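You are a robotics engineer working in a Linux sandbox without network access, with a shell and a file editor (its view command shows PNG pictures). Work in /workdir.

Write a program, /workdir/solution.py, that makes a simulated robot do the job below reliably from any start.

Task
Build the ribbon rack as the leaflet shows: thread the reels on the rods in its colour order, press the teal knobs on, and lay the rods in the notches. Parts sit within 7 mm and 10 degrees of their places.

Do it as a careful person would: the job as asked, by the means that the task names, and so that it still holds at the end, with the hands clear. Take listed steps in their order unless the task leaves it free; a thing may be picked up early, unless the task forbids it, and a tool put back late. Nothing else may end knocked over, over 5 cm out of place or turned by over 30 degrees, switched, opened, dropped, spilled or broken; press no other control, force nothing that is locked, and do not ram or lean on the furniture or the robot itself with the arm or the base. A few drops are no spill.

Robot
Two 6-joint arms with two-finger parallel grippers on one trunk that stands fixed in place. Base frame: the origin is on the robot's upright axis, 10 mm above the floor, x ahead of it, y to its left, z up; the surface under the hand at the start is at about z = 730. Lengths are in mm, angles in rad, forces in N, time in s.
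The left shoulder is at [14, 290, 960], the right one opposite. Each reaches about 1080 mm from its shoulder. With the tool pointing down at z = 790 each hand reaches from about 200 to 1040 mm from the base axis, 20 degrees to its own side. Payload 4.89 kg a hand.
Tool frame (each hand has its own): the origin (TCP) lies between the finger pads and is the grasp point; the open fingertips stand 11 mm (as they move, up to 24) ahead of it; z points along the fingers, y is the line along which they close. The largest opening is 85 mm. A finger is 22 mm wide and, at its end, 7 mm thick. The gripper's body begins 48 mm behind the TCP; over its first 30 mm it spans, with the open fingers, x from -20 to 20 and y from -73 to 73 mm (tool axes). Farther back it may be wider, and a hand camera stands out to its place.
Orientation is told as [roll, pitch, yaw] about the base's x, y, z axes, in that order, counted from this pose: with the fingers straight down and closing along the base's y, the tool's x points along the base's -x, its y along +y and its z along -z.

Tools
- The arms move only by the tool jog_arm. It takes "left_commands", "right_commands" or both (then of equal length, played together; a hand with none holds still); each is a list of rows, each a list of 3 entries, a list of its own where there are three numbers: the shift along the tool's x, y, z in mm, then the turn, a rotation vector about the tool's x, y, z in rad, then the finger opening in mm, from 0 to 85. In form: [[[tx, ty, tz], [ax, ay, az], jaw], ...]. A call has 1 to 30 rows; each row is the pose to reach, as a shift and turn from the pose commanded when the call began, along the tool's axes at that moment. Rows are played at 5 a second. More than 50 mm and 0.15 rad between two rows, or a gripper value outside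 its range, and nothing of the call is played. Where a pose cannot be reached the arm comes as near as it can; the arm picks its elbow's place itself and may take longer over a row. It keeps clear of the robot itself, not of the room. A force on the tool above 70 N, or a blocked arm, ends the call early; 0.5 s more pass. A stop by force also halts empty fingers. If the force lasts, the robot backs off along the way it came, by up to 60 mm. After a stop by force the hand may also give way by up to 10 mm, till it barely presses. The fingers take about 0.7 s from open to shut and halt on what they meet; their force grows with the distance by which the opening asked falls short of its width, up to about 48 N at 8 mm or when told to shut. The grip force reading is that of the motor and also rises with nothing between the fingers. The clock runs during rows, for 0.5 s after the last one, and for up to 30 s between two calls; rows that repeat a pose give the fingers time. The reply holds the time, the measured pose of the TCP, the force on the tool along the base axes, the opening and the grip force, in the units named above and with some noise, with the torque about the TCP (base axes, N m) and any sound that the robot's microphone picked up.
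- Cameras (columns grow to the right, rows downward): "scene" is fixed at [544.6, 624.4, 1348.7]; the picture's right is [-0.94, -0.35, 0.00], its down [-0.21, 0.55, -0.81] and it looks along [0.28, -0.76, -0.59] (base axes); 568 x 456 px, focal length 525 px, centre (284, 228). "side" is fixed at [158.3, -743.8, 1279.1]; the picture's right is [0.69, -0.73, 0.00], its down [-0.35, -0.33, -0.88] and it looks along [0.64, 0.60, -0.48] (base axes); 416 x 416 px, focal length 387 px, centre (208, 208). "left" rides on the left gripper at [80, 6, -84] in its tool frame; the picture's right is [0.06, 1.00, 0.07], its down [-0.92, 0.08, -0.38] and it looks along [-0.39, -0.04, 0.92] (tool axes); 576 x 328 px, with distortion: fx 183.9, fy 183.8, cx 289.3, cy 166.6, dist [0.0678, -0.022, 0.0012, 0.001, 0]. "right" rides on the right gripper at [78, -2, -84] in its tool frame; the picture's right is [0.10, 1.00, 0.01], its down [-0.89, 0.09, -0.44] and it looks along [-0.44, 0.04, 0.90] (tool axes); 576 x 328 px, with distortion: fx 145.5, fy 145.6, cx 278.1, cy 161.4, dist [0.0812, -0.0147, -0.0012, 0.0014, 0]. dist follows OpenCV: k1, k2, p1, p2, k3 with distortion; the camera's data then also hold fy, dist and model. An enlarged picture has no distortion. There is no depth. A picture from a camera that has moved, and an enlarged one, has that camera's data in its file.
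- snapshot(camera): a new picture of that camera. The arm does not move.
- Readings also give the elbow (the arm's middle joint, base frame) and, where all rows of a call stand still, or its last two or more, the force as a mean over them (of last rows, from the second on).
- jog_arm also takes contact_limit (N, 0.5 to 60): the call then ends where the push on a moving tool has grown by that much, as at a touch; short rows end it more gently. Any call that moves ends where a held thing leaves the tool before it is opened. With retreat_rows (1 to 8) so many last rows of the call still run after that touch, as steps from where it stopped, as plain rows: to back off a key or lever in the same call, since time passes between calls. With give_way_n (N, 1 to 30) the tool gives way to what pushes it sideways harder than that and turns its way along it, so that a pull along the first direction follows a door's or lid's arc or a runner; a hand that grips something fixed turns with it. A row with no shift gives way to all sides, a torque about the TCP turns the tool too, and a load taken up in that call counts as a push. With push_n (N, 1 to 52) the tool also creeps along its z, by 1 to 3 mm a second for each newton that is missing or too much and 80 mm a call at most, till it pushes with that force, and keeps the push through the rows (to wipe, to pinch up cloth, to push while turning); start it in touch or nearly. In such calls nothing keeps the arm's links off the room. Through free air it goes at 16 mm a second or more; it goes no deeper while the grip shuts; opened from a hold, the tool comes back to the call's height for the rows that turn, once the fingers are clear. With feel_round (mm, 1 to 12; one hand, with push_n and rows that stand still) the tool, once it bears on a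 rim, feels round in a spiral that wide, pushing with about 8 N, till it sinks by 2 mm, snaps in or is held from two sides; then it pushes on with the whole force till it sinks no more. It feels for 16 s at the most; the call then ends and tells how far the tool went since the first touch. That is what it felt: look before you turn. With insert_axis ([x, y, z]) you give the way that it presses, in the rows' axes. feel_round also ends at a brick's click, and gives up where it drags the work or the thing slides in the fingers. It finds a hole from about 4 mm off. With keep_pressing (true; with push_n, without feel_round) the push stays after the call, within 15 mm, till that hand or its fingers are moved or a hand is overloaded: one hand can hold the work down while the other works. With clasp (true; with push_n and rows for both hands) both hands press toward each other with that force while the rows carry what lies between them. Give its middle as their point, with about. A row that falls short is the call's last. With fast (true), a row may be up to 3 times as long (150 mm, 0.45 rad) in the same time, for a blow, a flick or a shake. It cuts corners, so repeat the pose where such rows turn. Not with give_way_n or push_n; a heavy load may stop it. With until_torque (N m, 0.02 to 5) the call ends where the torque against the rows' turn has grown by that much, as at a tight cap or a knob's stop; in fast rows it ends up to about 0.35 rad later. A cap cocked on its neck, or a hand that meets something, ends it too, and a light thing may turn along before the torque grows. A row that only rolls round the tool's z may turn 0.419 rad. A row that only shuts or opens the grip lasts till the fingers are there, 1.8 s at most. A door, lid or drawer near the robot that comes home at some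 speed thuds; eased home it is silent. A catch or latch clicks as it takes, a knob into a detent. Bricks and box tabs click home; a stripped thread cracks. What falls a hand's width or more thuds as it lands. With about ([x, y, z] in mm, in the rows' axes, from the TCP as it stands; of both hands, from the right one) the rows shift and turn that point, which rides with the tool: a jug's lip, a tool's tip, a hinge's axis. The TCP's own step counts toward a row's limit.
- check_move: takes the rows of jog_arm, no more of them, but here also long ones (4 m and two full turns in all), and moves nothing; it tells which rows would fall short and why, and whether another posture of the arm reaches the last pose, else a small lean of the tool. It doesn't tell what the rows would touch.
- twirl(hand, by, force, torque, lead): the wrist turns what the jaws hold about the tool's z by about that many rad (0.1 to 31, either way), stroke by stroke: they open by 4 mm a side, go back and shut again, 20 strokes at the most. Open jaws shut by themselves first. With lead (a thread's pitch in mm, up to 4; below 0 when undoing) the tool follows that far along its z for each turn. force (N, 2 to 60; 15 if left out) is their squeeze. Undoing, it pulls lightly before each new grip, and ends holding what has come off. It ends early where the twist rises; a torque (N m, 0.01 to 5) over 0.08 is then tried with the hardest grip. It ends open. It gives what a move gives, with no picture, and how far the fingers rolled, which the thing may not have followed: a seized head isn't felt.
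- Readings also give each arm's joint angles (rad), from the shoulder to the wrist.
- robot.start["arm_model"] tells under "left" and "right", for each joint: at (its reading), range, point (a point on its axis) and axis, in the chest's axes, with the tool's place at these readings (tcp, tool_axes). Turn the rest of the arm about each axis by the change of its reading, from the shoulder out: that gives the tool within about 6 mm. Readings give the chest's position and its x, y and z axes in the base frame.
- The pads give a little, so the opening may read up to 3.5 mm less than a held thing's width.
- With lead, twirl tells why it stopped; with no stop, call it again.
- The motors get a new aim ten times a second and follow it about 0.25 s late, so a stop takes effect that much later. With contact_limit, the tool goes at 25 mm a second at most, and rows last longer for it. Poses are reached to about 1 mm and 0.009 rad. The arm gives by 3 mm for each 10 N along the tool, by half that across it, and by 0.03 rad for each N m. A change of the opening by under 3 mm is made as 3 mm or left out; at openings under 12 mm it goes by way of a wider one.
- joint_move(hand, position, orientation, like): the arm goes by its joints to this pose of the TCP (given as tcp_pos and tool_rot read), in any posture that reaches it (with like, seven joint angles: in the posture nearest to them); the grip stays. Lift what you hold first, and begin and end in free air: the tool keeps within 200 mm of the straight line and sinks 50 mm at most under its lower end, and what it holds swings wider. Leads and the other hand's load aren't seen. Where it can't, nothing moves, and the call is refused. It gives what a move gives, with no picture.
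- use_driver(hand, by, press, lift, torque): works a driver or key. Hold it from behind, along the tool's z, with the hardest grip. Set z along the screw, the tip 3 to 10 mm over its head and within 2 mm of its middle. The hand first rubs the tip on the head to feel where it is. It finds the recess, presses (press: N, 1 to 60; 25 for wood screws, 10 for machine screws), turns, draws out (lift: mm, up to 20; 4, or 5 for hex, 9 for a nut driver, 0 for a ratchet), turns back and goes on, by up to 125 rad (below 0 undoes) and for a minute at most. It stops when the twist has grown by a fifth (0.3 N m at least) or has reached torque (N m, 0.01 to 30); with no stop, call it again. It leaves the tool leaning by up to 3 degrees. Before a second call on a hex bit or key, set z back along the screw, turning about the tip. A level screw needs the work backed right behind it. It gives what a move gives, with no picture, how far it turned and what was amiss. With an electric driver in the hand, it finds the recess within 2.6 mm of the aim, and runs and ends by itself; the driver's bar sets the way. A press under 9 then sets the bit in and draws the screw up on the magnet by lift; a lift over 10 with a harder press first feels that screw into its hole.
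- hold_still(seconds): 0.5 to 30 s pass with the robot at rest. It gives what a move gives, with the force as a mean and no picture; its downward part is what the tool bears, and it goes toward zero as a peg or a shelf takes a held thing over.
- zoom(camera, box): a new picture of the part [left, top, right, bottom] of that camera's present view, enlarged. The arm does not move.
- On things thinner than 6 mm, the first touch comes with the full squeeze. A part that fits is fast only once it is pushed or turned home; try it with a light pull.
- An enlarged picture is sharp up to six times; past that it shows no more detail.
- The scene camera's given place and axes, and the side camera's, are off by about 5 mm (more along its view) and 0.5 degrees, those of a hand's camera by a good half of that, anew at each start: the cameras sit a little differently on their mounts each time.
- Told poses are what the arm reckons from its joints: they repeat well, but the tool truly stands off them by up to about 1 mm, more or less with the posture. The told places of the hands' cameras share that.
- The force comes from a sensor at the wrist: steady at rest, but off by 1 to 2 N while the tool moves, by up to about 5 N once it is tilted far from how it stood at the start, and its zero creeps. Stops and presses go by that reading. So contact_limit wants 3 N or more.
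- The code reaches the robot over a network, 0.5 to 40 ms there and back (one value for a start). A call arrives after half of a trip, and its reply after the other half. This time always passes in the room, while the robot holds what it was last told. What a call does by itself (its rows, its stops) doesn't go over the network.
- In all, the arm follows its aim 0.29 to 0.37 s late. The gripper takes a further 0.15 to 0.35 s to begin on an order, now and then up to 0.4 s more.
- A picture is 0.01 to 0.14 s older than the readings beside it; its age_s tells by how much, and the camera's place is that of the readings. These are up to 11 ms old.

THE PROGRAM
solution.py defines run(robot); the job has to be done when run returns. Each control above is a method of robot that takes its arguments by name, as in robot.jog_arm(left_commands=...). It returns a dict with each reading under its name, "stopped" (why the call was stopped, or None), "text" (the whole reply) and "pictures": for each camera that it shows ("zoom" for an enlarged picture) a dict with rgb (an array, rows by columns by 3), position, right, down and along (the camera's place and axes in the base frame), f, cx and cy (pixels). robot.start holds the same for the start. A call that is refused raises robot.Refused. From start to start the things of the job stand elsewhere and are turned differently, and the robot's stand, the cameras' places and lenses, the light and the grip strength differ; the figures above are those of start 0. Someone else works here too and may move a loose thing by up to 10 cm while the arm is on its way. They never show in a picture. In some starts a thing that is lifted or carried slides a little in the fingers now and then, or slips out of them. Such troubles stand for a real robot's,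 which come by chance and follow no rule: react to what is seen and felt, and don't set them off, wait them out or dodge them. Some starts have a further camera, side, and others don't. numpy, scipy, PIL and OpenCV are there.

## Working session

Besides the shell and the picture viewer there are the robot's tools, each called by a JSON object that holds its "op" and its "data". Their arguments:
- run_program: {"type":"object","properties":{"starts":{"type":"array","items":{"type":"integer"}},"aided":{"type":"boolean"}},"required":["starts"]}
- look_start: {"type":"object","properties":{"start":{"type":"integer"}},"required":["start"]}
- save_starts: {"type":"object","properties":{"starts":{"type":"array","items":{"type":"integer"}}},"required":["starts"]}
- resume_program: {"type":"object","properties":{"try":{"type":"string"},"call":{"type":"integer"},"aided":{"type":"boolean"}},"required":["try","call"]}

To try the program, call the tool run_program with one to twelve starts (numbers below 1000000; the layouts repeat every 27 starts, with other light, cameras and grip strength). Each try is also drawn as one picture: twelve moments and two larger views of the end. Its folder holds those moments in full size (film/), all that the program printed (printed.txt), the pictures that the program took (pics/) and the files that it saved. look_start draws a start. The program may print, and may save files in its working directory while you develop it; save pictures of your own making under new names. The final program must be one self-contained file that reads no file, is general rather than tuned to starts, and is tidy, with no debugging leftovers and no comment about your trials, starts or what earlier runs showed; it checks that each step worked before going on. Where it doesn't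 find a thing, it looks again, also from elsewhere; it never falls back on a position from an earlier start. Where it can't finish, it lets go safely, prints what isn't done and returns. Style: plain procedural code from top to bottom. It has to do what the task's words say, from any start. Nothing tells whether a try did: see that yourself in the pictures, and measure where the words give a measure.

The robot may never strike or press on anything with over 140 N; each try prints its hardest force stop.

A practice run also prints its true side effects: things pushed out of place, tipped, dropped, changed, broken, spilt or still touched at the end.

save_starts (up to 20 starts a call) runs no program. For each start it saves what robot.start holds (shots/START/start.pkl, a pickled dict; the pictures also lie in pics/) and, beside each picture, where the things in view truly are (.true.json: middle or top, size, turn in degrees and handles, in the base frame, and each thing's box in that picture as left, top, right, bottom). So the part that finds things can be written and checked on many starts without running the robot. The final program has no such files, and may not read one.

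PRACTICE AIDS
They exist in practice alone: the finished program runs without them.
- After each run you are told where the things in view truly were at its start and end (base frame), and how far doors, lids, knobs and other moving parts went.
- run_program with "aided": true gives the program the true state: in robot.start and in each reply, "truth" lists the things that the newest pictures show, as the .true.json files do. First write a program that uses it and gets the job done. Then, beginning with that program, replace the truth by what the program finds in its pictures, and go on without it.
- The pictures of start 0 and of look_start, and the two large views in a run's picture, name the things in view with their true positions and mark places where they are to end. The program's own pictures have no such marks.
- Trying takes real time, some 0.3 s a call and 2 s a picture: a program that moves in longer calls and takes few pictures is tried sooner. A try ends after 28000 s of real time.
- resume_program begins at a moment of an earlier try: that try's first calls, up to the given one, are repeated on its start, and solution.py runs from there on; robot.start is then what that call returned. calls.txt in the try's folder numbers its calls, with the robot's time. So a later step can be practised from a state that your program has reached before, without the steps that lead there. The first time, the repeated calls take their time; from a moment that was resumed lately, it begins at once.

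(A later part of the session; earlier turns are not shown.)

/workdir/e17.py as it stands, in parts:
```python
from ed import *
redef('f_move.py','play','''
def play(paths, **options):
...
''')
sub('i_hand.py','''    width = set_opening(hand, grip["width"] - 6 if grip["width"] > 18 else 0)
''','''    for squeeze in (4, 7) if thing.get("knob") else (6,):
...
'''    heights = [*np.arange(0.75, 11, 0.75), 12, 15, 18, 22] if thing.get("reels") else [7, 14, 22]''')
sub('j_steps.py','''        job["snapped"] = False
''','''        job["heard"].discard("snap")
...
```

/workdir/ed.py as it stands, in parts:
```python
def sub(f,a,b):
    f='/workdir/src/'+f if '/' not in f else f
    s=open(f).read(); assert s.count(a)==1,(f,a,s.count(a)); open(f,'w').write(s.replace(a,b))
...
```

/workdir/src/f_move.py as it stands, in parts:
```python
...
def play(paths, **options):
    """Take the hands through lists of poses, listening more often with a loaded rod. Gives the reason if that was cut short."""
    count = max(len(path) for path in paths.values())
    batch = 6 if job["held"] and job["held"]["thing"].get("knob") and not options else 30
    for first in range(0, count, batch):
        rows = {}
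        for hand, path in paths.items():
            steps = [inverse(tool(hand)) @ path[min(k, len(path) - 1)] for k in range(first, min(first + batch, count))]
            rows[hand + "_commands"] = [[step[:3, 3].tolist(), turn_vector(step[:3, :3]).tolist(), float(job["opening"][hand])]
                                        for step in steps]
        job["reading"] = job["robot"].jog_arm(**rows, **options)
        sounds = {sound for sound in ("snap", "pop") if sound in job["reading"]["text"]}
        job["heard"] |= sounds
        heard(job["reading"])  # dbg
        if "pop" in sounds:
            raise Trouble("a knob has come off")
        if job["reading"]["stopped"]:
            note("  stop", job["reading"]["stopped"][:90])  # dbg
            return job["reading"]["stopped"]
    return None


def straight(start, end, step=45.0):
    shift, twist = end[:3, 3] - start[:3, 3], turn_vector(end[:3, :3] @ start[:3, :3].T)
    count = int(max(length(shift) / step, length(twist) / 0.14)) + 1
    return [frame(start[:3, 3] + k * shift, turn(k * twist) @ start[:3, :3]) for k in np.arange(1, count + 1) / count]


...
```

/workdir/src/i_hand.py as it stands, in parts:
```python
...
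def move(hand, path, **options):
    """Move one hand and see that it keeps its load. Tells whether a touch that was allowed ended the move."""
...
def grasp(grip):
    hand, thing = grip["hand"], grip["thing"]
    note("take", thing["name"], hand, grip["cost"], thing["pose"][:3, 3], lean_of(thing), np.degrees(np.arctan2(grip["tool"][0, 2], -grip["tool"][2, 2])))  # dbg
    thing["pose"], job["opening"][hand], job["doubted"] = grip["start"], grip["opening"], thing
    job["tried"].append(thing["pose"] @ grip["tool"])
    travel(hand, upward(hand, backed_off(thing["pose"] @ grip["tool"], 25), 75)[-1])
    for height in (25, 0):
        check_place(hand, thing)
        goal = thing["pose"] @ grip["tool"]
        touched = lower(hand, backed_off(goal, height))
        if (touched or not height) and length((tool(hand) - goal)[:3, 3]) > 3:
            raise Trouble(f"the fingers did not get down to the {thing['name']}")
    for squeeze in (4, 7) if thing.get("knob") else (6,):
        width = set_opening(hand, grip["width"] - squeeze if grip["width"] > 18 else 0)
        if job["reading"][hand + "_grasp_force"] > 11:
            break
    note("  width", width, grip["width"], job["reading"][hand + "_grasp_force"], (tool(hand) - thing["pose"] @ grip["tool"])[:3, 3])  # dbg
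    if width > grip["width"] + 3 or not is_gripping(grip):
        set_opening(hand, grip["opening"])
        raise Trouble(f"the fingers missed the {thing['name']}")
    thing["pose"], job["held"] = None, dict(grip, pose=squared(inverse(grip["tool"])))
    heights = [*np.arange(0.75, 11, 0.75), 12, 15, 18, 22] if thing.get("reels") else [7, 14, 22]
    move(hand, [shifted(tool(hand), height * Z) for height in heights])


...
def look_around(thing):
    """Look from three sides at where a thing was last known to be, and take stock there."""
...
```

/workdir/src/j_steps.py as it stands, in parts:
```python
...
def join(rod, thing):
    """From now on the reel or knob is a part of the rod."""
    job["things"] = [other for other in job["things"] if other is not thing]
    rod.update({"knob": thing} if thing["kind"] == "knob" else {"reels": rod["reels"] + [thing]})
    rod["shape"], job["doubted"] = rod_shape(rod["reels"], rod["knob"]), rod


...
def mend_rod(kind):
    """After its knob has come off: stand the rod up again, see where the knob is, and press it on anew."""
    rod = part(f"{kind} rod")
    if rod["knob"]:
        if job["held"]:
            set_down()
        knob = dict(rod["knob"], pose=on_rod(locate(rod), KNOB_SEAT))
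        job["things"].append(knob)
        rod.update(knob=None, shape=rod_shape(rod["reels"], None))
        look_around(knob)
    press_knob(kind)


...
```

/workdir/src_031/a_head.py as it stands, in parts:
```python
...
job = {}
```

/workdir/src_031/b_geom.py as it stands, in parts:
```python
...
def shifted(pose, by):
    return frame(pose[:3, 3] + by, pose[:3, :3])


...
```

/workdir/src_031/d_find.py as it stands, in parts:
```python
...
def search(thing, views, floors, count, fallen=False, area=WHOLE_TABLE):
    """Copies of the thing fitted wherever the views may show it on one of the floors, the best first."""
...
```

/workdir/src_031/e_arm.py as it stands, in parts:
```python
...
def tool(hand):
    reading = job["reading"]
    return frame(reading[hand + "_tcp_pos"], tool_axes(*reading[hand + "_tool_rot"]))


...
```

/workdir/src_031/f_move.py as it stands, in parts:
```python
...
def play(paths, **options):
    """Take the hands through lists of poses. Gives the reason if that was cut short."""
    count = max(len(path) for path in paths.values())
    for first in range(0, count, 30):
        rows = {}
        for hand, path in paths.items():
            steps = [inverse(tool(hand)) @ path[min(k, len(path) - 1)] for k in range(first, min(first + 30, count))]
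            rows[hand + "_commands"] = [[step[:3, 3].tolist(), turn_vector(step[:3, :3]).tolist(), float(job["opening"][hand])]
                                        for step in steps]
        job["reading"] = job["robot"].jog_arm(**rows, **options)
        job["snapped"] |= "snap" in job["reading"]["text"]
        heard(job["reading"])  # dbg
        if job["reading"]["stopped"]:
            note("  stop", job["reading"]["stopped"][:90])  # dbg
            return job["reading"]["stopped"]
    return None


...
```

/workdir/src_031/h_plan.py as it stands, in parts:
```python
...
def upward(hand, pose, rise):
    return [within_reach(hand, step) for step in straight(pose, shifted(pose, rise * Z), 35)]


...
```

```bash
cd /workdir; awk '/lay_rod/{p=1} p' runs/037_start73/log.txt | grep -v core | sed 's/  */ /g' | cut -c1-150 | head -60; echo; awk '/press_knob/{p=1} p' runs/037_start71/log.txt | grep -v core | sed 's/  */ /g' | cut -c1-150 | head -40; grep -B6 -A6 "TROUBLE stopped" runs/037_start71/log.txt | cut -c1-150
```

```text
 632.2 STEP lay_rod ('ribbon',) 0 call 420
 632.2 take ribbon rod left 1.3 [694. 112.21 733.12] 0.0 -65.0
 639.6 place ribbon rod 0.93 [-0.2 -0.32 0. ]
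 643.5 place ribbon rod 0.96 [-0.06 0.35 0.02]
 647.0 width 48.3 48.76 18.0 [-0.61 -0.12 -0.67]
 653.6 stop stopped in row 4 (left hand): the held thing left the tool; the commanded pose is now the 
 655.0 TROUBLE the ribbon rod slipped out of the fingers
 655.0 STEP lay_rod ('ribbon',) 1 call 432
 676.4 stock [('ribbon rod', (0.98, [693.0, 113.0, 734.0], 0))]
 676.4 take ribbon rod left 1.48 [692.9 112.63 734.17] 0.1 -65.0
 688.1 place ribbon rod 0.93 [-0.35 0.14 -0.02]
 691.8 place ribbon rod 0.93 [ 0.65 0.14 -0.01]
 695.1 width 47.9 48.76 19.1 [0.05 0.05 0.56]
 710.7 load ribbon rod 0.76 [-0.9 -0.11 1.59] [ 0.02 -0.13 0.03]
 710.7 place base 0.91 [ 0.13 -0.28 0.01]
 717.7 in [ 0.35 -0.21 0.56] [0. 0. 0.] [-0.4, -1.2, 0.0]
 720.7 place base 0.9 [0.05 0.07 0. ]
 720.7 place ribbon rod 0.74 [-0.63 0.03 0.01]
 720.7 STEP lay_rod ('twine',) 0 call 474
 720.7 take twine rod left 4.78 [ 583.49 -111. 733.06] 0.0 -65.0
 728.9 place twine rod 0.93 [-0.64 0.77 0.01]
 732.8 place twine rod 0.9 [ 0.22 -0.05 0.03]
 735.9 width 38.8 39.01 18.9 [-0.13 0.47 -0.15]
 740.5 ! heard: pop, thud, thud, thud, thud
 740.5 TROUBLE a knob has come off
 740.5 STEP lay_rod ('twine',) 1 call 484
 742.1 ! heard: thud, thud, thud, thud
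 742.1 TROUBLE the twine rod slipped out of the fingers
 742.1 STEP lay_rod ('twine',) 2 call 485
 765.9 stock [('twine rod', None)]
 829.9 stock [('base', (0.83, [730.0, -30.0, 751.0], 0)), ('twine rod', None)]
 829.9 TROUBLE the twine rod is nowhere to be seen
 829.9 STEP lay_rod ('twine',) 3 call 578
 890.5 stock [('twine rod', None)]
 890.5 TROUBLE the twine rod is nowhere to be seen
 890.5 STEP lay_rod ('twine',) 4 call 653
 951.5 stock [('twine rod', None)]
 951.5 TROUBLE the twine rod is nowhere to be seen
 951.5 STEP lay_rod ('twine',) 5 call 728
1014.6 stock [('twine rod', None)]
1014.6 TROUBLE the twine rod is nowhere to be seen
1014.6 STEP withdraw () 0 call 803

 659.0 STEP press_knob ('ribbon',) 0 call 435
 659.0 take second knob left 12.2 [728.86 111.76 759.66] 178.5 -132.0
 671.8 place second knob 0.69 [ 0.71 0.38 -0.02]
 675.8 place second knob 0.76 [-0.02 -0.17 -0.04]
 679.9 width 29.9 30.33 34.3 [ 0.41 0.36 -0.28]
 688.9 load second knob 0.85 [ 0.07 -0.22 0.74] [-0.15 1.09 -0.15]
 694.0 stop stopped in row 10 (left hand): the force on the tool changed by as much as was asked; the 
 694.0 down [-0.06 0.02 0.13] [1.1, 1.0, 4.0]
 697.2 aside? 0.16 0.73
 697.2 place second knob 0.73 [ 5.87 2.38 -0.02]
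 697.2 take second knob left 10.08 [532.53 -4.31 747.92] 90.0 75.0
 701.8 place second knob 0.69 [0.34 0.04 0.02]
 705.7 place second knob 0.67 [-0.34 0.47 0.01]
 709.2 width 29.9 30.33 34.1 [0.23 0.09 0.5 ]
 713.1 ! heard: thud
 713.1 stop stopped in row 10 (left hand): the held thing left the tool; the commanded pose is now the
 714.6 ! heard: thud, thud
 714.6 TROUBLE the second knob slipped out of the fingers
 714.6 STEP press_knob ('ribbon',) 1 call 460
 732.6 stock [('second knob', None)]
 732.6 take first knob right 0.48 [ 742.91 -203.67 738.81] 0.62 0.0
 747.5 place first knob 0.83 [-0.01 0.04 -0.01]
 751.5 place first knob 0.79 [ 0.18 0.45 -0. ]
 754.7 width 29.9 30.33 30.2 [ 0. -0.42 0.35]
 759.9 slipped? 0.57 0.85
 759.9 load first knob 0.85 [-0.66 0.55 3.39] [-0.79 -1.33 0.58]
 759.9 place ribbon rod 0.94 [-0.74 0.05 -0.04]
 767.8 in [-0.01 -0.1 -0.01] [0. 0. 0.] [0.2, 1.2, 0.7]
 771.0 place first knob 0.73 [ 0.82 0.36 -0. ]
 773.4 place first knob 0.88 [-0.13 0.03 -0.01]
 777.9 stop stopped in row 8 (right hand): the force on the tool changed by as much as was asked; the 
 779.4 press 15 set() [0.75 0.34 0.41] [0.1, -0.1, 14.8]
 780.9 ! heard: snap
 780.9 press 25 {'snap'} [ 0.55 0.74 -0.59] [-0.9, -0.4, 24.3]
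 782.2 STEP press_knob ('twine',) 0 call 503
 816.1 stock [('second knob', None)]
 816.1 TROUBLE the second knob is nowhere to be seen
 816.1 STEP press_knob ('twine',) 1 call 577
 860.3 stock [('second knob', None)]
 860.3 TROUBLE the second knob is nowhere to be seen
 333.1   place purple ribbon reel 0.93 [-0.65 -0.31 -0.07]
 337.1   place purple ribbon reel 0.91 [-0.15  0.05 -0.08]
 340.8   width 46.7 47.39 34.5 [-0.21  0.45  0.49]
 342.1 TROUBLE the purple ribbon reel slipped out of the fingers
 342.1 STEP thread_reel ('ribbon',) 1 call 264
 342.6   stop stopped in row 1 (right hand): the held thing left the tool; the commanded pose is now the
 344.1 TROUBLE stopped in row 1 (right hand): the held thing left the tool; the commanded pose is now the measured one
 344.1 STEP thread_reel ('ribbon',) 2 call 266
 362.8 stock [('purple ribbon reel', (0.95, [612.0, -301.0, 748.0], 0))]
 362.8 take purple ribbon reel right 0.53 [ 612.03 -300.56  748.25] 0.1 0.0
 370.6   place purple ribbon reel 0.93 [-0.22  0.2  -0.05]
 374.4   place purple ribbon reel 0.94 [-0.05 -0.32  0.04]
 377.8   width 47.1 47.39 33.5 [0.3  0.42 0.11]
```

```bash
cd /workdir && python - <<'EOF'
import glob,re
for f in sorted(glob.glob('runs/0[1-3]*/log.txt')):
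    L=open(f).read().split('\n'); tw=None; ev=[]
    for i,l in enumerate(L):
        if not l.strip(): continue
        try: t=float(l.split()[0])
        except: continue
        if ' take ' in l: name=' '.join(l.split()[2:5])
        if ' width ' in l: tw=t; ev=[]
        if 'left the tool' in l and 'TROUBLE' not in l: ev.append('row'+re.search(r'row (\d+)',l).group(1)+f'@{t-tw:.1f}')
        if 'heard' in l and tw: ev.append(l.split('heard:')[1].strip().replace('thud','t').replace(', ',''))
        if 'slipped out' in l:
            st=next((x for x in L[i:i+5] if 'stock' in x),'')
            print(f[5:16],name,f'{t-tw:.1f}',ev,st.split('stock')[-1][:70])
EOF
```

```text
011_start17 yellow ribbon reel 4.4 ['t', 'row6@2.9']  [('yellow ribbon reel', (0.92, [792.0, -376.0, 749.0], 2))]
012_start11 pink ribbon reel 5.6 ['t', 'row13@4.2']  [('pink ribbon reel', (0.96, [518.0, -28.0, 745.0], 1))]
012_start9/ ribbon rod right 5.1 ['t', 'row10@3.7']  [('ribbon rod', (0.9, [536.0, -186.0, 763.0], 90))]
013_start12 purple twine reel 5.0 ['t', 'row10@3.6']  [('purple twine reel', (0.85, [742.0, 417.0, 763.0], 11))]
019_start24 purple twine reel 6.7 ['t', 'row18@5.2']  [('purple twine reel', (0.89, [514.0, -106.0, 758.0], 1))]
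019_start25 pink ribbon reel 4.8 ['t', 'row9@3.4']  [('base', None), ('pink ribbon reel', (0.85, [636.0, -153.0, 747.0], 
019_start8/ first side left 7.9 ['row23@6.4']  [('first side', (0.82, [727.0, 137.0, 753.0], 90))]
019_start8/ yellow ribbon reel 4.0 ['row5@2.5']  [('yellow ribbon reel', (0.94, [761.0, -253.0, 747.0], 1))]
024_start25 first side left 11.0 ['row5@9.6']  [('first side', (0.81, [729.0, -44.0, 754.0], 90))]
024_start42 second side right 6.2 ['t', 'row15@4.7']  [('second side', (0.84, [862.0, -104.0, 750.0], 61)), ('twine rod', N
024_start49 blue twine reel 4.6 ['t', 'row8@3.2']  [('blue twine reel', (0.92, [753.0, -283.0, 759.0], 1))]
025_start35 ribbon rod left 8.4 ['row24@6.9']  [('ribbon rod', (0.94, [608.0, -110.0, 739.0], 0))]
027_start42 pink ribbon reel 4.7 ['t', 'row8@3.3']  [('pink ribbon reel', (0.95, [590.0, -200.0, 749.0], 0))]
028_start45 blue twine reel 5.9 ['t', 'row15@4.4']  [('blue twine reel', (0.95, [600.0, -50.0, 755.0], 2))]
030_start52 twine rod right 7.9 ['row21@6.4']  [('twine rod', (0.8, [637.0, -85.0, 747.0], 82))]
030_start56 red twine reel 5.1 ['t', 'row10@3.7']  [('red twine reel', (0.94, [649.0, -436.0, 761.0], 0))]
030_start60 first knob left 5.1 ['t', 'row10@3.7']  [('first knob', (0.85, [701.0, 268.0, 780.0], 179))]
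031_start55 pink twine reel 4.7 ['t', 'row8@3.3']  [('pink twine reel', (0.93, [878.0, 306.0, 747.0], 1))]Traceback (most recent call last):
  File "<stdin>", line 10, in <module>
TypeError: unsupported operand type(s) for -: 'float' and 'NoneType'
```

```bash
cd /workdir && cat > e18.py <<'EOF'
from ed import *
sub('f_move.py',', listening more often with a loaded rod','')
sub('f_move.py','''    batch = 6 if job["held"] and job["held"]["thing"].get("knob") and not options else 30
''','')
sub('f_move.py','range(0, count, batch)','range(0, count, 30)')
sub('f_move.py','first + batch','first + 30')
sub('i_hand.py','''    heights = [*np.arange(0.75, 11, 0.75), 12, 15, 18, 22] if thing.get("reels") else [7, 14, 22]
    move(hand, [shifted(tool(hand), height * Z) for height in heights])
''','''    move(hand, upward(hand, tool(hand), 104) if thing.get("knob") else straight(tool(hand), shifted(tool(hand), 22 * Z), 8))
''')
sub('j_steps.py','look_around(knob)','look_around(rod)')
EOF
python e18.py && ./build.sh; python st.py '037*' | tail -40 | cut -c1-200
```

```text
1790 solution.py
037_start63 p.reel:0.08@593.9 p.knob:0.62@644.1,0.66@647.9
     593.9 TROUBLE the red twine reel is not where it was expected 
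037_start64 p.rod:0.47@760.4,0.65@746.3 l.rod:0.6@88.2,0.64@117.4
037_start65 p.rod:0.67@689.4 l.rod:0.66@84.6
037_start66 p.rod:0.64@741.7,0.65@76.6 l.rod:0.6@85.7,0.65@115.9,0.66@433.4 p.reel:0.1@335.1 p.knob:0.67@719.9
     335.1 TROUBLE the pink ribbon reel is not where it was expected 
037_start67 p.rod:0.52@722.1 l.rod:0.66@87.8
037_start68 p.rod:0.6@723.5 p.side:0.63@134.8,0.67@130.8
037_start70 p.rod:0.59@719.4 l.rod:0.61@123.2,0.67@91.8
037_start71 l.rod:0.65@87.0 p.side:0.65@165.3 p.reel:0.13@173.0 p.knob:0.67@705.7
     173.0 TROUBLE the blue ribbon reel is not where it was expected 
     274.2 TROUBLE the yellow ribbon reel slipped out of the fingers 
     342.1 TROUBLE the purple ribbon reel slipped out of the fingers 
     344.1 TROUBLE stopped in row 1 (right hand): the held thing left the tool; the commanded pose is no
     714.6 TROUBLE the second knob slipped out of the fingers 
     816.1 TROUBLE the second knob is nowhere to be seen 
     860.3 TROUBLE the second knob is nowhere to be seen 
     903.3 TROUBLE the second knob is nowhere to be seen 
037_start72 l.rod:0.64@88.3,0.67@112.8
037_start73 l.rod:0.52@111.1 p.side:0.66@124.3,0.67@128.0
     655.0 TROUBLE the ribbon rod slipped out of the fingers 
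     740.5 TROUBLE a knob has come off 
     742.1 TROUBLE the twine rod slipped out of the fingers 
     829.9 TROUBLE the twine rod is nowhere to be seen 
     890.5 TROUBLE the twine rod is nowhere to be seen 
     951.5 TROUBLE the twine rod is nowhere to be seen 
    1014.6 TROUBLE the twine rod is nowhere to be seen 
037_start74 
     494.4 TROUBLE the blue twine reel slipped out of the fingers 
037_start75 l.rod:0.63@115.5,0.66@86.7 p.reel:0.04@191.9
     191.9 TROUBLE the blue ribbon reel is not where it was expected 
```

{"op": "run_program", "data": {"starts": [73,76,77,78,79,80,81,82,83,84,85,86], "aided": true}}

```text
start 73: the program ran to its end; ended at 750 s after 486 calls; force stops 0; side effects: none; picture: runs/038_start73/film.png
truly, at the start (base frame, mm): ribbon rack base middle [722.0, -33.0, 743.0], turned 106.0 degrees; rack side middle [800.0, 294.0, 793.0], turned 106.0 degrees; reel rod middle [560.0, 267.0, 815.0], turned 37.0 degrees; pink twine reel middle [585.0, -333.0, 751.0], turned 165.0 degrees; yellow twine reel middle [667.0, -211.0, 751.0], turned -60.0 degrees; green twine reel middle [707.0, 365.0, 751.0], turned -17.0 degrees; blue twine reel middle [711.0, -401.0, 751.0], turned -87.0 degrees; purple twine reel middle [529.0, 168.0, 747.0], turned 72.0 degrees; red twine reel middle [620.0, 196.0, 751.0], turned -65.0 degrees; rack side middle [854.0, -278.0, 793.0], turned 97.0 degrees; reel rod middle [638.0, -321.0, 815.0], turned -113.0 degrees; blue ribbon reel middle [613.0, 348.0, 751.0], turned -55.0 degrees; red ribbon reel middle [714.0, -270.0, 751.0], turned 27.0 degrees; yellow ribbon reel middle [801.0, -352.0, 751.0], turned -9.0 degrees; purple ribbon reel middle [614.0, 135.0, 751.0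], turned -39.0 degrees; pink ribbon reel middle [575.0, -228.0, 751.0], turned -9.0 degrees
truly, at the end (base frame, mm): ribbon rack base middle [722.0, -33.0, 743.0], turned 106.0 degrees; rack side middle [705.0, 28.0, 789.0], turned -164.0 degrees; reel rod middle [691.0, -50.0, 824.0], turned -164.0 degrees; pink twine reel middle [768.0, -67.0, 789.0], turned 15.0 degrees; yellow twine reel middle [764.0, -50.0, 789.0], turned -164.0 degrees; green twine reel middle [759.0, -33.0, 789.0], turned -164.0 degrees; blue twine reel middle [753.0, -13.0, 789.0], turned -164.0 degrees; purple twine reel middle [748.0, 4.0, 789.0], turned 16.0 degrees; red twine reel middle [744.0, 21.0, 789.0], turned -164.0 degrees; rack side middle [739.0, -94.0, 789.0], turned -164.0 degrees; reel rod middle [759.0, -31.0, 790.0], turned -164.0 degrees; blue ribbon reel middle [701.0, -86.0, 823.0], turned -164.0 degrees; red ribbon reel middle [696.0, -69.0, 823.0], turned 16.0 degrees; yellow ribbon reel middle [690.0, -49.0, 823.0], turned -164.0 degrees; purple ribbon reel middle [686.0, -32.0, 823.0], turned -164.0 degrees; pink ribbon reel middle [681.0, -15.0, 823.0], turned -164.0 degrees
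Trouble: the first knob is not where it was expected
The ribbon rack is built.

start 76: the program ran to its end; ended at 786 s after 476 calls; force stops 0; side effects: none; picture: runs/038_start76/film.png
truly, at the start (base frame, mm): ribbon rack base middle [778.0, -39.0, 750.0], turned -11.0 degrees; rack side middle [824.0, 266.0, 799.0], turned 112.0 degrees; reel rod middle [742.0, 355.0, 820.0], turned -62.0 degrees; pink twine reel middle [546.0, 269.0, 758.0], turned 104.0 degrees; yellow twine reel middle [779.0, -186.0, 750.0], turned 162.0 degrees; green twine reel middle [699.0, 222.0, 758.0], turned -100.0 degrees; blue twine reel middle [768.0, -292.0, 758.0], turned -167.0 degrees; purple twine reel middle [584.0, 82.0, 750.0], turned -40.0 degrees; red twine reel middle [810.0, -424.0, 758.0], turned 67.0 degrees; rack side middle [883.0, -311.0, 799.0], turned 98.0 degrees; reel rod middle [831.0, -377.0, 820.0], turned -71.0 degrees; blue ribbon reel middle [622.0, 271.0, 758.0], turned 94.0 degrees; red ribbon reel middle [705.0, 281.0, 758.0], turned -21.0 degrees; yellow ribbon reel middle [657.0, -208.0, 755.0], turned 75.0 degrees; purple ribbon reel middle [658.0, -310.0, 758.0], turned -168.0 degrees; pink ribbon reel middle [657.0, -398.0, 758.0], turned -122.0 degrees
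truly, at the end (base frame, mm): ribbon rack base middle [777.0, -40.0, 750.0], turned -11.0 degrees; rack side middle [716.0, -29.0, 795.0], turned 80.0 degrees; reel rod middle [775.0, -5.0, 830.0], turned -101.0 degrees; pink twine reel middle [729.0, -66.0, 796.0], turned 79.0 degrees; yellow twine reel middle [746.0, -69.0, 796.0], turned 79.0 degrees; green twine reel middle [765.0, -73.0, 796.0], turned -101.0 degrees; blue twine reel middle [783.0, -76.0, 796.0], turned -101.0 degrees; purple twine reel middle [800.0, -79.0, 796.0], turned 79.0 degrees; red twine reel middle [817.0, -82.0, 796.0], turned 79.0 degrees; rack side middle [838.0, -52.0, 795.0], turned 80.0 degrees; reel rod middle [764.0, -72.0, 797.0], turned -101.0 degrees; blue ribbon reel middle [739.0, 2.0, 829.0], turned 79.0 degrees; red ribbon reel middle [756.0, -1.0, 829.0], turned -101.0 degrees; yellow ribbon reel middle [776.0, -5.0, 829.0], turned 79.0 degrees; purple ribbon reel middle [793.0, -9.0, 829.0], turned -101.0 degrees; pink ribbon reel middle [810.0, -12.0, 829.0], turned -101.0 degrees
The ribbon rack is built.

start 77: the program ran to its end; ended at 556 s after 708 calls; force stops 0; side effects: rr rod0 on the floor; picture: runs/038_start77/film.png
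truly, at the start (base frame, mm): ribbon rack base middle [712.0, 124.0, 745.0], turned -174.0 degrees; rack side middle [789.0, 403.0, 796.0], turned 95.0 degrees; reel rod middle [777.0, 503.0, 818.0], turned 105.0 degrees; pink twine reel middle [619.0, -146.0, 753.0], turned 51.0 degrees; yellow twine reel middle [579.0, 304.0, 753.0], turned 79.0 degrees; green twine reel middle [756.0, -228.0, 753.0], turned 105.0 degrees; blue twine reel middle [532.0, -116.0, 753.0], turned 18.0 degrees; purple twine reel middle [663.0, 245.0, 745.0], turned -18.0 degrees; red twine reel middle [679.0, 486.0, 753.0], turned -134.0 degrees; rack side middle [809.0, -150.0, 796.0], turned -84.0 degrees; reel rod middle [710.0, 49.0, 759.0], turned -170.0 degrees; blue ribbon reel middle [657.0, -262.0, 753.0], turned 24.0 degrees; red ribbon reel middle [624.0, 377.0, 753.0], turned 151.0 degrees; yellow ribbon reel middle [795.0, -11.0, 749.0], turned 136.0 degrees; purple ribbon reel middle [509.0, 397.0, 753.0], turned 98.0 degrees; pink ribbon reel middle [733.0, -107.0, 753.0], turned 158.0 degrees
truly, at the end (base frame, mm): ribbon rack base middle [713.0, 124.0, 745.0], turned -174.0 degrees; rack side middle [648.0, 118.0, 792.0], turned -84.0 degrees; reel rod middle [252.0, 550.0, 6.0], turned -23.0 degrees; pink twine reel middle [619.0, -146.0, 753.0], turned 51.0 degrees; yellow twine reel middle [579.0, 304.0, 753.0], turned 79.0 degrees; green twine reel middle [756.0, -228.0, 753.0], turned 105.0 degrees; blue twine reel middle [532.0, -116.0, 753.0], turned 18.0 degrees; purple twine reel middle [663.0, 245.0, 745.0], turned -18.0 degrees; red twine reel middle [679.0, 486.0, 753.0], turned -134.0 degrees; rack side middle [778.0, 131.0, 792.0], turned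 -84.0 degrees; reel rod middle [554.0, -25.0, 810.0], turned 106.0 degrees; blue ribbon reel middle [657.0, -262.0, 753.0], turned 24.0 degrees; red ribbon reel middle [624.0, 377.0, 753.0], turned 151.0 degrees; yellow ribbon reel middle [795.0, -11.0, 749.0], turned 136.0 degrees; purple ribbon reel middle [509.0, 397.0, 753.0], turned 98.0 degrees; pink ribbon reel middle [733.0, -107.0, 753.0], turned 158.0 degrees
Trouble: the ribbon rod slipped out of the fingers
Trouble: the ribbon rod is nowhere to be seen
Trouble: the ribbon rod is nowhere to be seen
Trouble: the ribbon rod is nowhere to be seen
Trouble: the ribbon rod is nowhere to be seen
Trouble: the ribbon rod is nowhere to be seen
Trouble: the ribbon rod is nowhere to be seen
Not done: thread ribbon reel 1; thread ribbon reel 2; thread ribbon reel 3; thread ribbon reel 4; thread ribbon reel 5; thread ribbon reel 6; thread twine reel 1; thread twine reel 2; thread twine reel 3; thread twine reel 4; thread twine reel 5; thread twine reel 6; press a knob onto the ribbon rod; press a knob onto the twine rod; lay the ribbon rod into its notches; lay the twine rod into its notches

start 78: the program ran to its end; ended at 744 s after 456 calls; force stops 0; side effects: none; picture: runs/038_start78/film.png
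truly, at the start (base frame, mm): ribbon rack base middle [653.0, -89.0, 757.0], turned -81.0 degrees; rack side middle [747.0, 181.0, 806.0], turned 85.0 degrees; reel rod middle [775.0, 132.0, 827.0], turned 142.0 degrees; pink twine reel middle [678.0, 129.0, 764.0], turned 42.0 degrees; yellow twine reel middle [483.0, -490.0, 760.0], turned 76.0 degrees; green twine reel middle [684.0, 245.0, 764.0], turned 98.0 degrees; blue twine reel middle [485.0, -251.0, 764.0], turned 42.0 degrees; purple twine reel middle [589.0, 45.0, 757.0], turned -58.0 degrees; red twine reel middle [628.0, -272.0, 764.0], turned -94.0 degrees; rack side middle [724.0, -407.0, 806.0], turned 77.0 degrees; reel rod middle [580.0, -354.0, 827.0], turned -162.0 degrees; blue ribbon reel middle [749.0, -218.0, 757.0], turned -142.0 degrees; red ribbon reel middle [683.0, 317.0, 762.0], turned 127.0 degrees; yellow ribbon reel middle [776.0, -391.0, 763.0], turned 87.0 degrees; purple ribbon reel middle [457.0, 187.0, 761.0], turned 151.0 degrees; pink ribbon reel middle [596.0, 185.0, 764.0], turned 90.0 degrees
truly, at the end (base frame, mm): ribbon rack base middle [653.0, -89.0, 757.0], turned -81.0 degrees; rack side middle [643.0, -28.0, 801.0], turned 9.0 degrees; reel rod middle [618.0, -86.0, 803.0], turned -171.0 degrees; pink twine reel middle [612.0, -51.0, 802.0], turned 9.0 degrees; yellow twine reel middle [615.0, -68.0, 802.0], turned -171.0 degrees; green twine reel middle [618.0, -88.0, 802.0], turned -171.0 degrees; blue twine reel middle [621.0, -105.0, 802.0], turned 9.0 degrees; purple twine reel middle [624.0, -122.0, 802.0], turned 9.0 degrees; red twine reel middle [627.0, -139.0, 802.0], turned 9.0 degrees; rack side middle [663.0, -150.0, 801.0], turned 9.0 degrees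; reel rod middle [685.0, -75.0, 836.0], turned 9.0 degrees; blue ribbon reel middle [680.0, -40.0, 835.0], turned 9.0 degrees; red ribbon reel middle [682.0, -56.0, 835.0], turned 9.0 degrees; yellow ribbon reel middle [686.0, -77.0, 835.0], turned -171.0 degrees; purple ribbon reel middle [688.0, -94.0, 835.0], turned -171.0 degrees; pink ribbon reel middle [691.0, -111.0, 835.0], turned 9.0 degrees
The ribbon rack is built.

start 79: the program ran to its end; ended at 798 s after 479 calls; force stops 0; side effects: none; picture: runs/038_start79/film.png
truly, at the start (base frame, mm): ribbon rack base middle [775.0, -66.0, 741.0], turned 173.0 degrees; rack side middle [894.0, 246.0, 793.0], turned 92.0 degrees; reel rod middle [922.0, 140.0, 815.0], turned -22.0 degrees; pink twine reel middle [752.0, 161.0, 749.0], turned -156.0 degrees; yellow twine reel middle [593.0, -362.0, 749.0], turned -127.0 degrees; green twine reel middle [674.0, -372.0, 749.0], turned -129.0 degrees; blue twine reel middle [799.0, 283.0, 749.0], turned -134.0 degrees; purple twine reel middle [655.0, 326.0, 749.0], turned 92.0 degrees; red twine reel middle [745.0, -421.0, 749.0], turned -171.0 degrees; rack side middle [877.0, -341.0, 793.0], turned 78.0 degrees; reel rod middle [826.0, -396.0, 815.0], turned -86.0 degrees; blue ribbon reel middle [927.0, -275.0, 749.0], turned -167.0 degrees; red ribbon reel middle [720.0, 348.0, 749.0], turned 30.0 degrees; yellow ribbon reel middle [840.0, 333.0, 749.0], turned -113.0 degrees; purple ribbon reel middle [745.0, -304.0, 749.0], turned -142.0 degrees; pink ribbon reel middle [622.0, -221.0, 749.0], turned -100.0 degrees
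truly, at the end (base frame, mm): ribbon rack base middle [775.0, -66.0, 741.0], turned 173.0 degrees; rack side middle [710.0, -58.0, 788.0], turned -97.0 degrees; reel rod middle [789.0, -33.0, 790.0], turned 82.0 degrees; pink twine reel middle [827.0, -37.0, 789.0], turned -97.0 degrees; yellow twine reel middle [809.0, -35.0, 789.0], turned -97.0 degrees; green twine reel middle [791.0, -33.0, 789.0], turned -97.0 degrees; blue twine reel middle [770.0, -30.0, 789.0], turned -97.0 degrees; purple twine reel middle [752.0, -28.0, 789.0], turned 83.0 degrees; red twine reel middle [734.0, -26.0, 789.0], turned -97.0 degrees; rack side middle [840.0, -75.0, 788.0], turned -97.0 degrees; reel rod middle [781.0, -104.0, 825.0], turned -97.0 degrees; blue ribbon reel middle [818.0, -109.0, 824.0], turned 83.0 degrees; red ribbon reel middle [800.0, -106.0, 824.0], turned -97.0 degrees; yellow ribbon reel middle [779.0, -104.0, 824.0], turned -98.0 degrees; purple ribbon reel middle [761.0, -101.0, 824.0], turned -98.0 degrees; pink ribbon reel middle [743.0, -99.0, 824.0], turned -97.0 degrees
Trouble: the green twine reel is not where it was expected
The ribbon rack is built.

start 80: the program ran to its end; ended at 745 s after 458 calls; force stops 0; side effects: none; picture: runs/038_start80/film.png
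truly, at the start (base frame, mm): ribbon rack base middle [670.0, -143.0, 741.0], turned -5.0 degrees; rack side middle [757.0, 124.0, 792.0], turned 85.0 degrees; reel rod middle [790.0, 213.0, 813.0], turned 134.0 degrees; pink twine reel middle [758.0, -18.0, 741.0], turned -35.0 degrees; yellow twine reel middle [606.0, -330.0, 749.0], turned -50.0 degrees; green twine reel middle [531.0, 258.0, 749.0], turned -170.0 degrees; blue twine reel middle [551.0, -306.0, 749.0], turned -83.0 degrees; purple twine reel middle [497.0, 34.0, 749.0], turned -151.0 degrees; red twine reel middle [558.0, -499.0, 749.0], turned 145.0 degrees; rack side middle [714.0, -441.0, 792.0], turned 75.0 degrees; reel rod middle [673.0, -446.0, 813.0], turned 85.0 degrees; blue ribbon reel middle [673.0, 215.0, 749.0], turned -107.0 degrees; red ribbon reel middle [636.0, 97.0, 749.0], turned -9.0 degrees; yellow ribbon reel middle [571.0, -381.0, 749.0], turned 154.0 degrees; purple ribbon reel middle [491.0, 180.0, 749.0], turned -2.0 degrees; pink ribbon reel middle [425.0, -333.0, 741.0], turned -2.0 degrees
truly, at the end (base frame, mm): ribbon rack base middle [670.0, -143.0, 741.0], turned -5.0 degrees; rack side middle [607.0, -138.0, 787.0], turned 85.0 degrees; reel rod middle [664.0, -107.0, 823.0], turned -95.0 degrees; pink twine reel middle [621.0, -174.0, 788.0], turned -95.0 degrees; yellow twine reel middle [639.0, -176.0, 788.0], turned 85.0 degrees; green twine reel middle [660.0, -178.0, 788.0], turned -94.0 degrees; blue twine reel middle [677.0, -179.0, 788.0], turned 85.0 degrees; purple twine reel middle [695.0, -181.0, 788.0], turned -95.0 degrees; red twine reel middle [713.0, -182.0, 788.0], turned 85.0 degrees; rack side middle [734.0, -149.0, 787.0], turned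 85.0 degrees; reel rod middle [658.0, -178.0, 789.0], turned -95.0 degrees; blue ribbon reel middle [627.0, -104.0, 822.0], turned 85.0 degrees; red ribbon reel middle [644.0, -106.0, 822.0], turned -95.0 degrees; yellow ribbon reel middle [665.0, -107.0, 822.0], turned 85.0 degrees; purple ribbon reel middle [683.0, -109.0, 822.0], turned -95.0 degrees; pink ribbon reel middle [701.0, -111.0, 822.0], turned -95.0 degrees
The ribbon rack is built.

start 81: the program ran to its end; ended at 784 s after 476 calls; force stops 0; side effects: none; picture: runs/038_start81/film.png
truly, at the start (base frame, mm): ribbon rack base middle [790.0, -140.0, 739.0], turned 172.0 degrees; rack side middle [948.0, 135.0, 789.0], turned 91.0 degrees; reel rod middle [832.0, 160.0, 810.0], turned -26.0 degrees; pink twine reel middle [938.0, 228.0, 747.0], turned 130.0 degrees; yellow twine reel middle [784.0, 114.0, 747.0], turned 99.0 degrees; green twine reel middle [648.0, -452.0, 747.0], turned -145.0 degrees; blue twine reel middle [700.0, 208.0, 747.0], turned 101.0 degrees; purple twine reel middle [632.0, -397.0, 747.0], turned 147.0 degrees; red twine reel middle [920.0, -365.0, 747.0], turned 54.0 degrees; rack side middle [873.0, -442.0, 789.0], turned 75.0 degrees; reel rod middle [743.0, -554.0, 802.0], turned -53.0 degrees; blue ribbon reel middle [831.0, -332.0, 747.0], turned 95.0 degrees; red ribbon reel middle [825.0, 224.0, 747.0], turned -143.0 degrees; yellow ribbon reel middle [798.0, 44.0, 747.0], turned -44.0 degrees; purple ribbon reel middle [692.0, 111.0, 747.0], turned -115.0 degrees; pink ribbon reel middle [663.0, -297.0, 747.0], turned 108.0 degrees
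truly, at the end (base frame, mm): ribbon rack base middle [790.0, -140.0, 739.0], turned 172.0 degrees; rack side middle [728.0, -131.0, 784.0], turned -98.0 degrees; reel rod middle [804.0, -107.0, 786.0], turned -98.0 degrees; pink twine reel middle [840.0, -112.0, 785.0], turned 82.0 degrees; yellow twine reel middle [823.0, -110.0, 785.0], turned 82.0 degrees; green twine reel middle [802.0, -106.0, 785.0], turned -98.0 degrees; blue twine reel middle [785.0, -104.0, 785.0], turned 82.0 degrees; purple twine reel middle [768.0, -101.0, 785.0], turned 82.0 degrees; red twine reel middle [751.0, -99.0, 785.0], turned 82.0 degrees; rack side middle [852.0, -149.0, 784.0], turned -98.0 degrees; reel rod middle [793.0, -175.0, 819.0], turned -98.0 degrees; blue ribbon reel middle [829.0, -180.0, 818.0], turned 82.0 degrees; red ribbon reel middle [812.0, -177.0, 818.0], turned 82.0 degrees; yellow ribbon reel middle [792.0, -175.0, 818.0], turned 82.0 degrees; purple ribbon reel middle [774.0, -172.0, 818.0], turned 82.0 degrees; pink ribbon reel middle [757.0, -169.0, 818.0], turned 82.0 degrees
The ribbon rack is built.

start 82: the program ran to its end; ended at 777 s after 487 calls; force stops 0; side effects: none; picture: runs/038_start82/film.png
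truly, at the start (base frame, mm): ribbon rack base middle [807.0, -3.0, 747.0], turned 177.0 degrees; rack side middle [813.0, 262.0, 796.0], turned 97.0 degrees; reel rod middle [820.0, 117.0, 809.0], turned 38.0 degrees; pink twine reel middle [871.0, 305.0, 747.0], turned -28.0 degrees; yellow twine reel middle [670.0, 296.0, 755.0], turned 135.0 degrees; green twine reel middle [881.0, -367.0, 755.0], turned 14.0 degrees; blue twine reel middle [707.0, -437.0, 752.0], turned 111.0 degrees; purple twine reel middle [538.0, 115.0, 747.0], turned -52.0 degrees; red twine reel middle [759.0, -155.0, 747.0], turned 78.0 degrees; rack side middle [848.0, -272.0, 796.0], turned 103.0 degrees; reel rod middle [734.0, -233.0, 816.0], turned 76.0 degrees; blue ribbon reel middle [669.0, 154.0, 755.0], turned 83.0 degrees; red ribbon reel middle [780.0, -369.0, 755.0], turned 135.0 degrees; yellow ribbon reel middle [597.0, 244.0, 755.0], turned 30.0 degrees; purple ribbon reel middle [638.0, -343.0, 755.0], turned 148.0 degrees; pink ribbon reel middle [629.0, -237.0, 755.0], turned 87.0 degrees
truly, at the end (base frame, mm): ribbon rack base middle [807.0, -2.0, 747.0], turned 177.0 degrees; rack side middle [746.0, 1.0, 791.0], turned -93.0 degrees; reel rod middle [814.0, -36.0, 826.0], turned -93.0 degrees; pink twine reel middle [853.0, 28.0, 792.0], turned 87.0 degrees; yellow twine reel middle [836.0, 29.0, 792.0], turned 86.0 degrees; green twine reel middle [816.0, 30.0, 792.0], turned 87.0 degrees; blue twine reel middle [799.0, 31.0, 792.0], turned 87.0 degrees; purple twine reel middle [782.0, 32.0, 792.0], turned -93.0 degrees; red twine reel middle [765.0, 33.0, 792.0], turned 87.0 degrees; rack side middle [868.0, -6.0, 791.0], turned -93.0 degrees; reel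 rod middle [817.0, 30.0, 793.0], turned 87.0 degrees; blue ribbon reel middle [850.0, -38.0, 825.0], turned 87.0 degrees; red ribbon reel middle [833.0, -37.0, 825.0], turned 87.0 degrees; yellow ribbon reel middle [813.0, -36.0, 825.0], turned -93.0 degrees; purple ribbon reel middle [796.0, -35.0, 825.0], turned 87.0 degrees; pink ribbon reel middle [779.0, -34.0, 825.0], turned 87.0 degrees
Trouble: the red ribbon reel is not where it was expected
The ribbon rack is built.

start 83: the program ran to its end; ended at 805 s after 507 calls; force stops 0; side effects: none; picture: runs/038_start83/film.png
truly, at the start (base frame, mm): ribbon rack base middle [839.0, -127.0, 754.0], turned -180.0 degrees; rack side middle [938.0, 106.0, 806.0], turned 87.0 degrees; reel rod middle [879.0, 264.0, 820.0], turned -101.0 degrees; pink twine reel middle [752.0, 96.0, 762.0], turned -5.0 degrees; yellow twine reel middle [866.0, -504.0, 762.0], turned 148.0 degrees; green twine reel middle [712.0, 27.0, 762.0], turned 76.0 degrees; blue twine reel middle [929.0, -14.0, 762.0], turned 67.0 degrees; purple twine reel middle [736.0, -394.0, 762.0], turned 86.0 degrees; red twine reel middle [642.0, -526.0, 762.0], turned 83.0 degrees; rack side middle [901.0, -399.0, 806.0], turned 93.0 degrees; reel rod middle [726.0, -524.0, 828.0], turned 90.0 degrees; blue ribbon reel middle [620.0, -412.0, 762.0], turned -95.0 degrees; red ribbon reel middle [774.0, 257.0, 758.0], turned 57.0 degrees; yellow ribbon reel middle [938.0, -492.0, 762.0], turned 36.0 degrees; purple ribbon reel middle [686.0, 122.0, 762.0], turned -167.0 degrees; pink ribbon reel middle [732.0, -301.0, 762.0], turned -33.0 degrees
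truly, at the end (base frame, mm): ribbon rack base middle [840.0, -127.0, 754.0], turned -180.0 degrees; rack side middle [905.0, -126.0, 801.0], turned -89.0 degrees; reel rod middle [850.0, -90.0, 803.0], turned -90.0 degrees; pink twine reel middle [888.0, -90.0, 802.0], turned -90.0 degrees; yellow twine reel middle [870.0, -90.0, 802.0], turned -90.0 degrees; green twine reel middle [848.0, -90.0, 802.0], turned 90.0 degrees; blue twine reel middle [830.0, -90.0, 802.0], turned 90.0 degrees; purple twine reel middle [812.0, -90.0, 802.0], turned 90.0 degrees; red twine reel middle [794.0, -91.0, 802.0], turned 90.0 degrees; rack side middle [774.0, -127.0, 801.0], turned -90.0 degrees; reel rod middle [848.0, -163.0, 838.0], turned -90.0 degrees; blue ribbon reel middle [886.0, -163.0, 837.0], turned -90.0 degrees; red ribbon reel middle [868.0, -163.0, 837.0], turned -90.0 degrees; yellow ribbon reel middle [846.0, -163.0, 837.0], turned 90.0 degrees; purple ribbon reel middle [828.0, -163.0, 837.0], turned 90.0 degrees; pink ribbon reel middle [810.0, -163.0, 837.0], turned 90.0 degrees
Trouble: the yellow twine reel slipped out of the fingers
The ribbon rack is built.

start 84: the program ran to its end; ended at 414 s after 646 calls; force stops 0; side effects: none; picture: runs/038_start84/film.png
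truly, at the start (base frame, mm): ribbon rack base middle [720.0, 6.0, 747.0], turned 55.0 degrees; rack side middle [742.0, 310.0, 795.0], turned 106.0 degrees; reel rod middle [869.0, 395.0, 749.0], turned -80.0 degrees; pink twine reel middle [619.0, -195.0, 755.0], turned 151.0 degrees; yellow twine reel middle [586.0, 275.0, 755.0], turned 103.0 degrees; green twine reel middle [542.0, 159.0, 755.0], turned 97.0 degrees; blue twine reel middle [839.0, -318.0, 755.0], turned -35.0 degrees; purple twine reel middle [754.0, -341.0, 755.0], turned 112.0 degrees; red twine reel middle [651.0, 328.0, 755.0], turned -157.0 degrees; rack side middle [790.0, -224.0, 795.0], turned 113.0 degrees; reel rod middle [766.0, -279.0, 816.0], turned -79.0 degrees; blue ribbon reel middle [591.0, -290.0, 755.0], turned 33.0 degrees; red ribbon reel middle [620.0, 410.0, 752.0], turned -70.0 degrees; yellow ribbon reel middle [621.0, -393.0, 755.0], turned 162.0 degrees; purple ribbon reel middle [755.0, 158.0, 747.0], turned 21.0 degrees; pink ribbon reel middle [562.0, -156.0, 747.0], turned -90.0 degrees
truly, at the end (base frame, mm): ribbon rack base middle [720.0, 6.0, 747.0], turned 55.0 degrees; rack side middle [742.0, 310.0, 795.0], turned 106.0 degrees; reel rod middle [869.0, 395.0, 749.0], turned -80.0 degrees; pink twine reel middle [619.0, -195.0, 755.0], turned 151.0 degrees; yellow twine reel middle [586.0, 275.0, 755.0], turned 103.0 degrees; green twine reel middle [542.0, 159.0, 755.0], turned 97.0 degrees; blue twine reel middle [839.0, -318.0, 755.0], turned -35.0 degrees; purple twine reel middle [754.0, -341.0, 755.0], turned 112.0 degrees; red twine reel middle [651.0, 328.0, 755.0], turned -157.0 degrees; rack side middle [790.0, -224.0, 795.0], turned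 113.0 degrees; reel rod middle [766.0, -279.0, 816.0], turned -79.0 degrees; blue ribbon reel middle [591.0, -290.0, 755.0], turned 33.0 degrees; red ribbon reel middle [620.0, 410.0, 752.0], turned -70.0 degrees; yellow ribbon reel middle [621.0, -393.0, 755.0], turned 162.0 degrees; purple ribbon reel middle [755.0, 158.0, 747.0], turned 21.0 degrees; pink ribbon reel middle [562.0, -156.0, 747.0], turned -90.0 degrees
Trouble: the leaflet can't be read
Trouble: the leaflet can't be read
Trouble: the leaflet can't be read
Trouble: the leaflet can't be read
Trouble: the leaflet can't be read
Trouble: the leaflet can't be read
Not done: find the parts and read the leaflet; stand the ribbon rod up; stand the twine rod up; put side 1 into its slot; put side 2 into its slot; find the remaining parts; thread ribbon reel 1; thread ribbon reel 2; thread ribbon reel 3; thread ribbon reel 4; thread ribbon reel 5; thread ribbon reel 6; thread twine reel 1; thread twine reel 2; thread twine reel 3; thread twine reel 4; thread twine reel 5; thread twine reel 6; press a knob onto the ribbon rod; press a knob onto the twine rod; lay the ribbon rod into its notches; lay the twine rod into its notches

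start 85: the program ran to its end; ended at 795 s after 493 calls; force stops 0; side effects: none; picture: runs/038_start85/film.png
truly, at the start (base frame, mm): ribbon rack base middle [780.0, -92.0, 742.0], turned 133.0 degrees; rack side middle [940.0, 169.0, 792.0], turned 81.0 degrees; reel rod middle [823.0, 192.0, 814.0], turned 138.0 degrees; pink twine reel middle [694.0, 324.0, 749.0], turned 108.0 degrees; yellow twine reel middle [731.0, 124.0, 749.0], turned -125.0 degrees; green twine reel middle [831.0, -437.0, 749.0], turned 57.0 degrees; blue twine reel middle [687.0, -312.0, 749.0], turned -78.0 degrees; purple twine reel middle [893.0, 296.0, 749.0], turned -40.0 degrees; red twine reel middle [657.0, -485.0, 749.0], turned 25.0 degrees; rack side middle [883.0, -339.0, 792.0], turned 102.0 degrees; reel rod middle [742.0, -252.0, 814.0], turned 42.0 degrees; blue ribbon reel middle [714.0, -473.0, 749.0], turned -150.0 degrees; red ribbon reel middle [676.0, 192.0, 749.0], turned 20.0 degrees; yellow ribbon reel middle [691.0, -378.0, 749.0], turned -118.0 degrees; purple ribbon reel middle [790.0, 301.0, 749.0], turned 153.0 degrees; pink ribbon reel middle [608.0, -288.0, 749.0], turned 78.0 degrees
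truly, at the end (base frame, mm): ribbon rack base middle [781.0, -93.0, 742.0], turned 133.0 degrees; rack side middle [738.0, -46.0, 788.0], turned -137.0 degrees; reel rod middle [813.0, -75.0, 789.0], turned -137.0 degrees; pink twine reel middle [838.0, -102.0, 788.0], turned 43.0 degrees; yellow twine reel middle [826.0, -89.0, 788.0], turned -137.0 degrees; green twine reel middle [812.0, -74.0, 788.0], turned -137.0 degrees; blue twine reel middle [800.0, -61.0, 788.0], turned 43.0 degrees; purple twine reel middle [788.0, -48.0, 788.0], turned 43.0 degrees; red twine reel middle [776.0, -35.0, 788.0], turned 43.0 degrees; rack side middle [824.0, -140.0, 788.0], turned -138.0 degrees; reel rod middle [761.0, -123.0, 823.0], turned 42.0 degrees; blue ribbon reel middle [786.0, -150.0, 822.0], turned -138.0 degrees; red ribbon reel middle [774.0, -137.0, 822.0], turned -137.0 degrees; yellow ribbon reel middle [761.0, -123.0, 822.0], turned -137.0 degrees; purple ribbon reel middle [748.0, -109.0, 822.0], turned 42.0 degrees; pink ribbon reel middle [736.0, -95.0, 822.0], turned 42.0 degrees
Trouble: the blue ribbon reel is not where it was expected
The ribbon rack is built.

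start 86: the program ran to its end; ended at 401 s after 646 calls; force stops 0; side effects: none; picture: runs/038_start86/film.png
truly, at the start (base frame, mm): ribbon rack base middle [708.0, -68.0, 755.0], turned -70.0 degrees; rack side middle [834.0, 176.0, 804.0], turned 90.0 degrees; reel rod middle [838.0, 66.0, 826.0], turned -111.0 degrees; pink twine reel middle [706.0, 322.0, 755.0], turned -1.0 degrees; yellow twine reel middle [799.0, -492.0, 763.0], turned -76.0 degrees; green twine reel middle [691.0, -474.0, 763.0], turned -167.0 degrees; blue twine reel middle [583.0, -413.0, 763.0], turned 1.0 degrees; purple twine reel middle [547.0, 199.0, 759.0], turned -95.0 degrees; red twine reel middle [693.0, 271.0, 763.0], turned -21.0 degrees; rack side middle [815.0, -394.0, 804.0], turned 76.0 degrees; reel rod middle [725.0, -220.0, 818.0], turned -113.0 degrees; blue ribbon reel middle [636.0, 168.0, 763.0], turned 96.0 degrees; red ribbon reel middle [762.0, -441.0, 763.0], turned -78.0 degrees; yellow ribbon reel middle [539.0, -266.0, 755.0], turned 71.0 degrees; purple ribbon reel middle [581.0, 128.0, 763.0], turned 76.0 degrees; pink ribbon reel middle [794.0, 259.0, 763.0], turned 154.0 degrees
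truly, at the end (base frame, mm): ribbon rack base middle [708.0, -68.0, 755.0], turned -70.0 degrees; rack side middle [834.0, 176.0, 804.0], turned 90.0 degrees; reel rod middle [838.0, 66.0, 826.0], turned -111.0 degrees; pink twine reel middle [706.0, 322.0, 755.0], turned -1.0 degrees; yellow twine reel middle [799.0, -492.0, 763.0], turned -76.0 degrees; green twine reel middle [691.0, -474.0, 763.0], turned -167.0 degrees; blue twine reel middle [583.0, -413.0, 763.0], turned 1.0 degrees; purple twine reel middle [547.0, 199.0, 759.0], turned -95.0 degrees; red twine reel middle [693.0, 271.0, 763.0], turned -21.0 degrees; rack side middle [815.0, -394.0, 804.0], turned 76.0 degrees; reel rod middle [725.0, -220.0, 818.0], turned -113.0 degrees; blue ribbon reel middle [636.0, 168.0, 763.0], turned 96.0 degrees; red ribbon reel middle [762.0, -441.0, 763.0], turned -78.0 degrees; yellow ribbon reel middle [539.0, -266.0, 755.0], turned 71.0 degrees; purple ribbon reel middle [581.0, 128.0, 763.0], turned 76.0 degrees; pink ribbon reel middle [794.0, 259.0, 763.0], turned 154.0 degrees
Trouble: the leaflet can't be read
Trouble: the leaflet can't be read
Trouble: the leaflet can't be read
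Trouble: the leaflet can't be read
Trouble: the leaflet can't be read
Trouble: the leaflet can't be read
Not done: find the parts and read the leaflet; stand the ribbon rod up; stand the twine rod up; put side 1 into its slot; put side 2 into its slot; find the remaining parts; thread ribbon reel 1; thread ribbon reel 2; thread ribbon reel 3; thread ribbon reel 4; thread ribbon reel 5; thread ribbon reel 6; thread twine reel 1; thread twine reel 2; thread twine reel 3; thread twine reel 4; thread twine reel 5; thread twine reel 6; press a knob onto the ribbon rod; press a knob onto the twine rod; lay the ribbon rod into its notches; lay the twine rod into its notches
```

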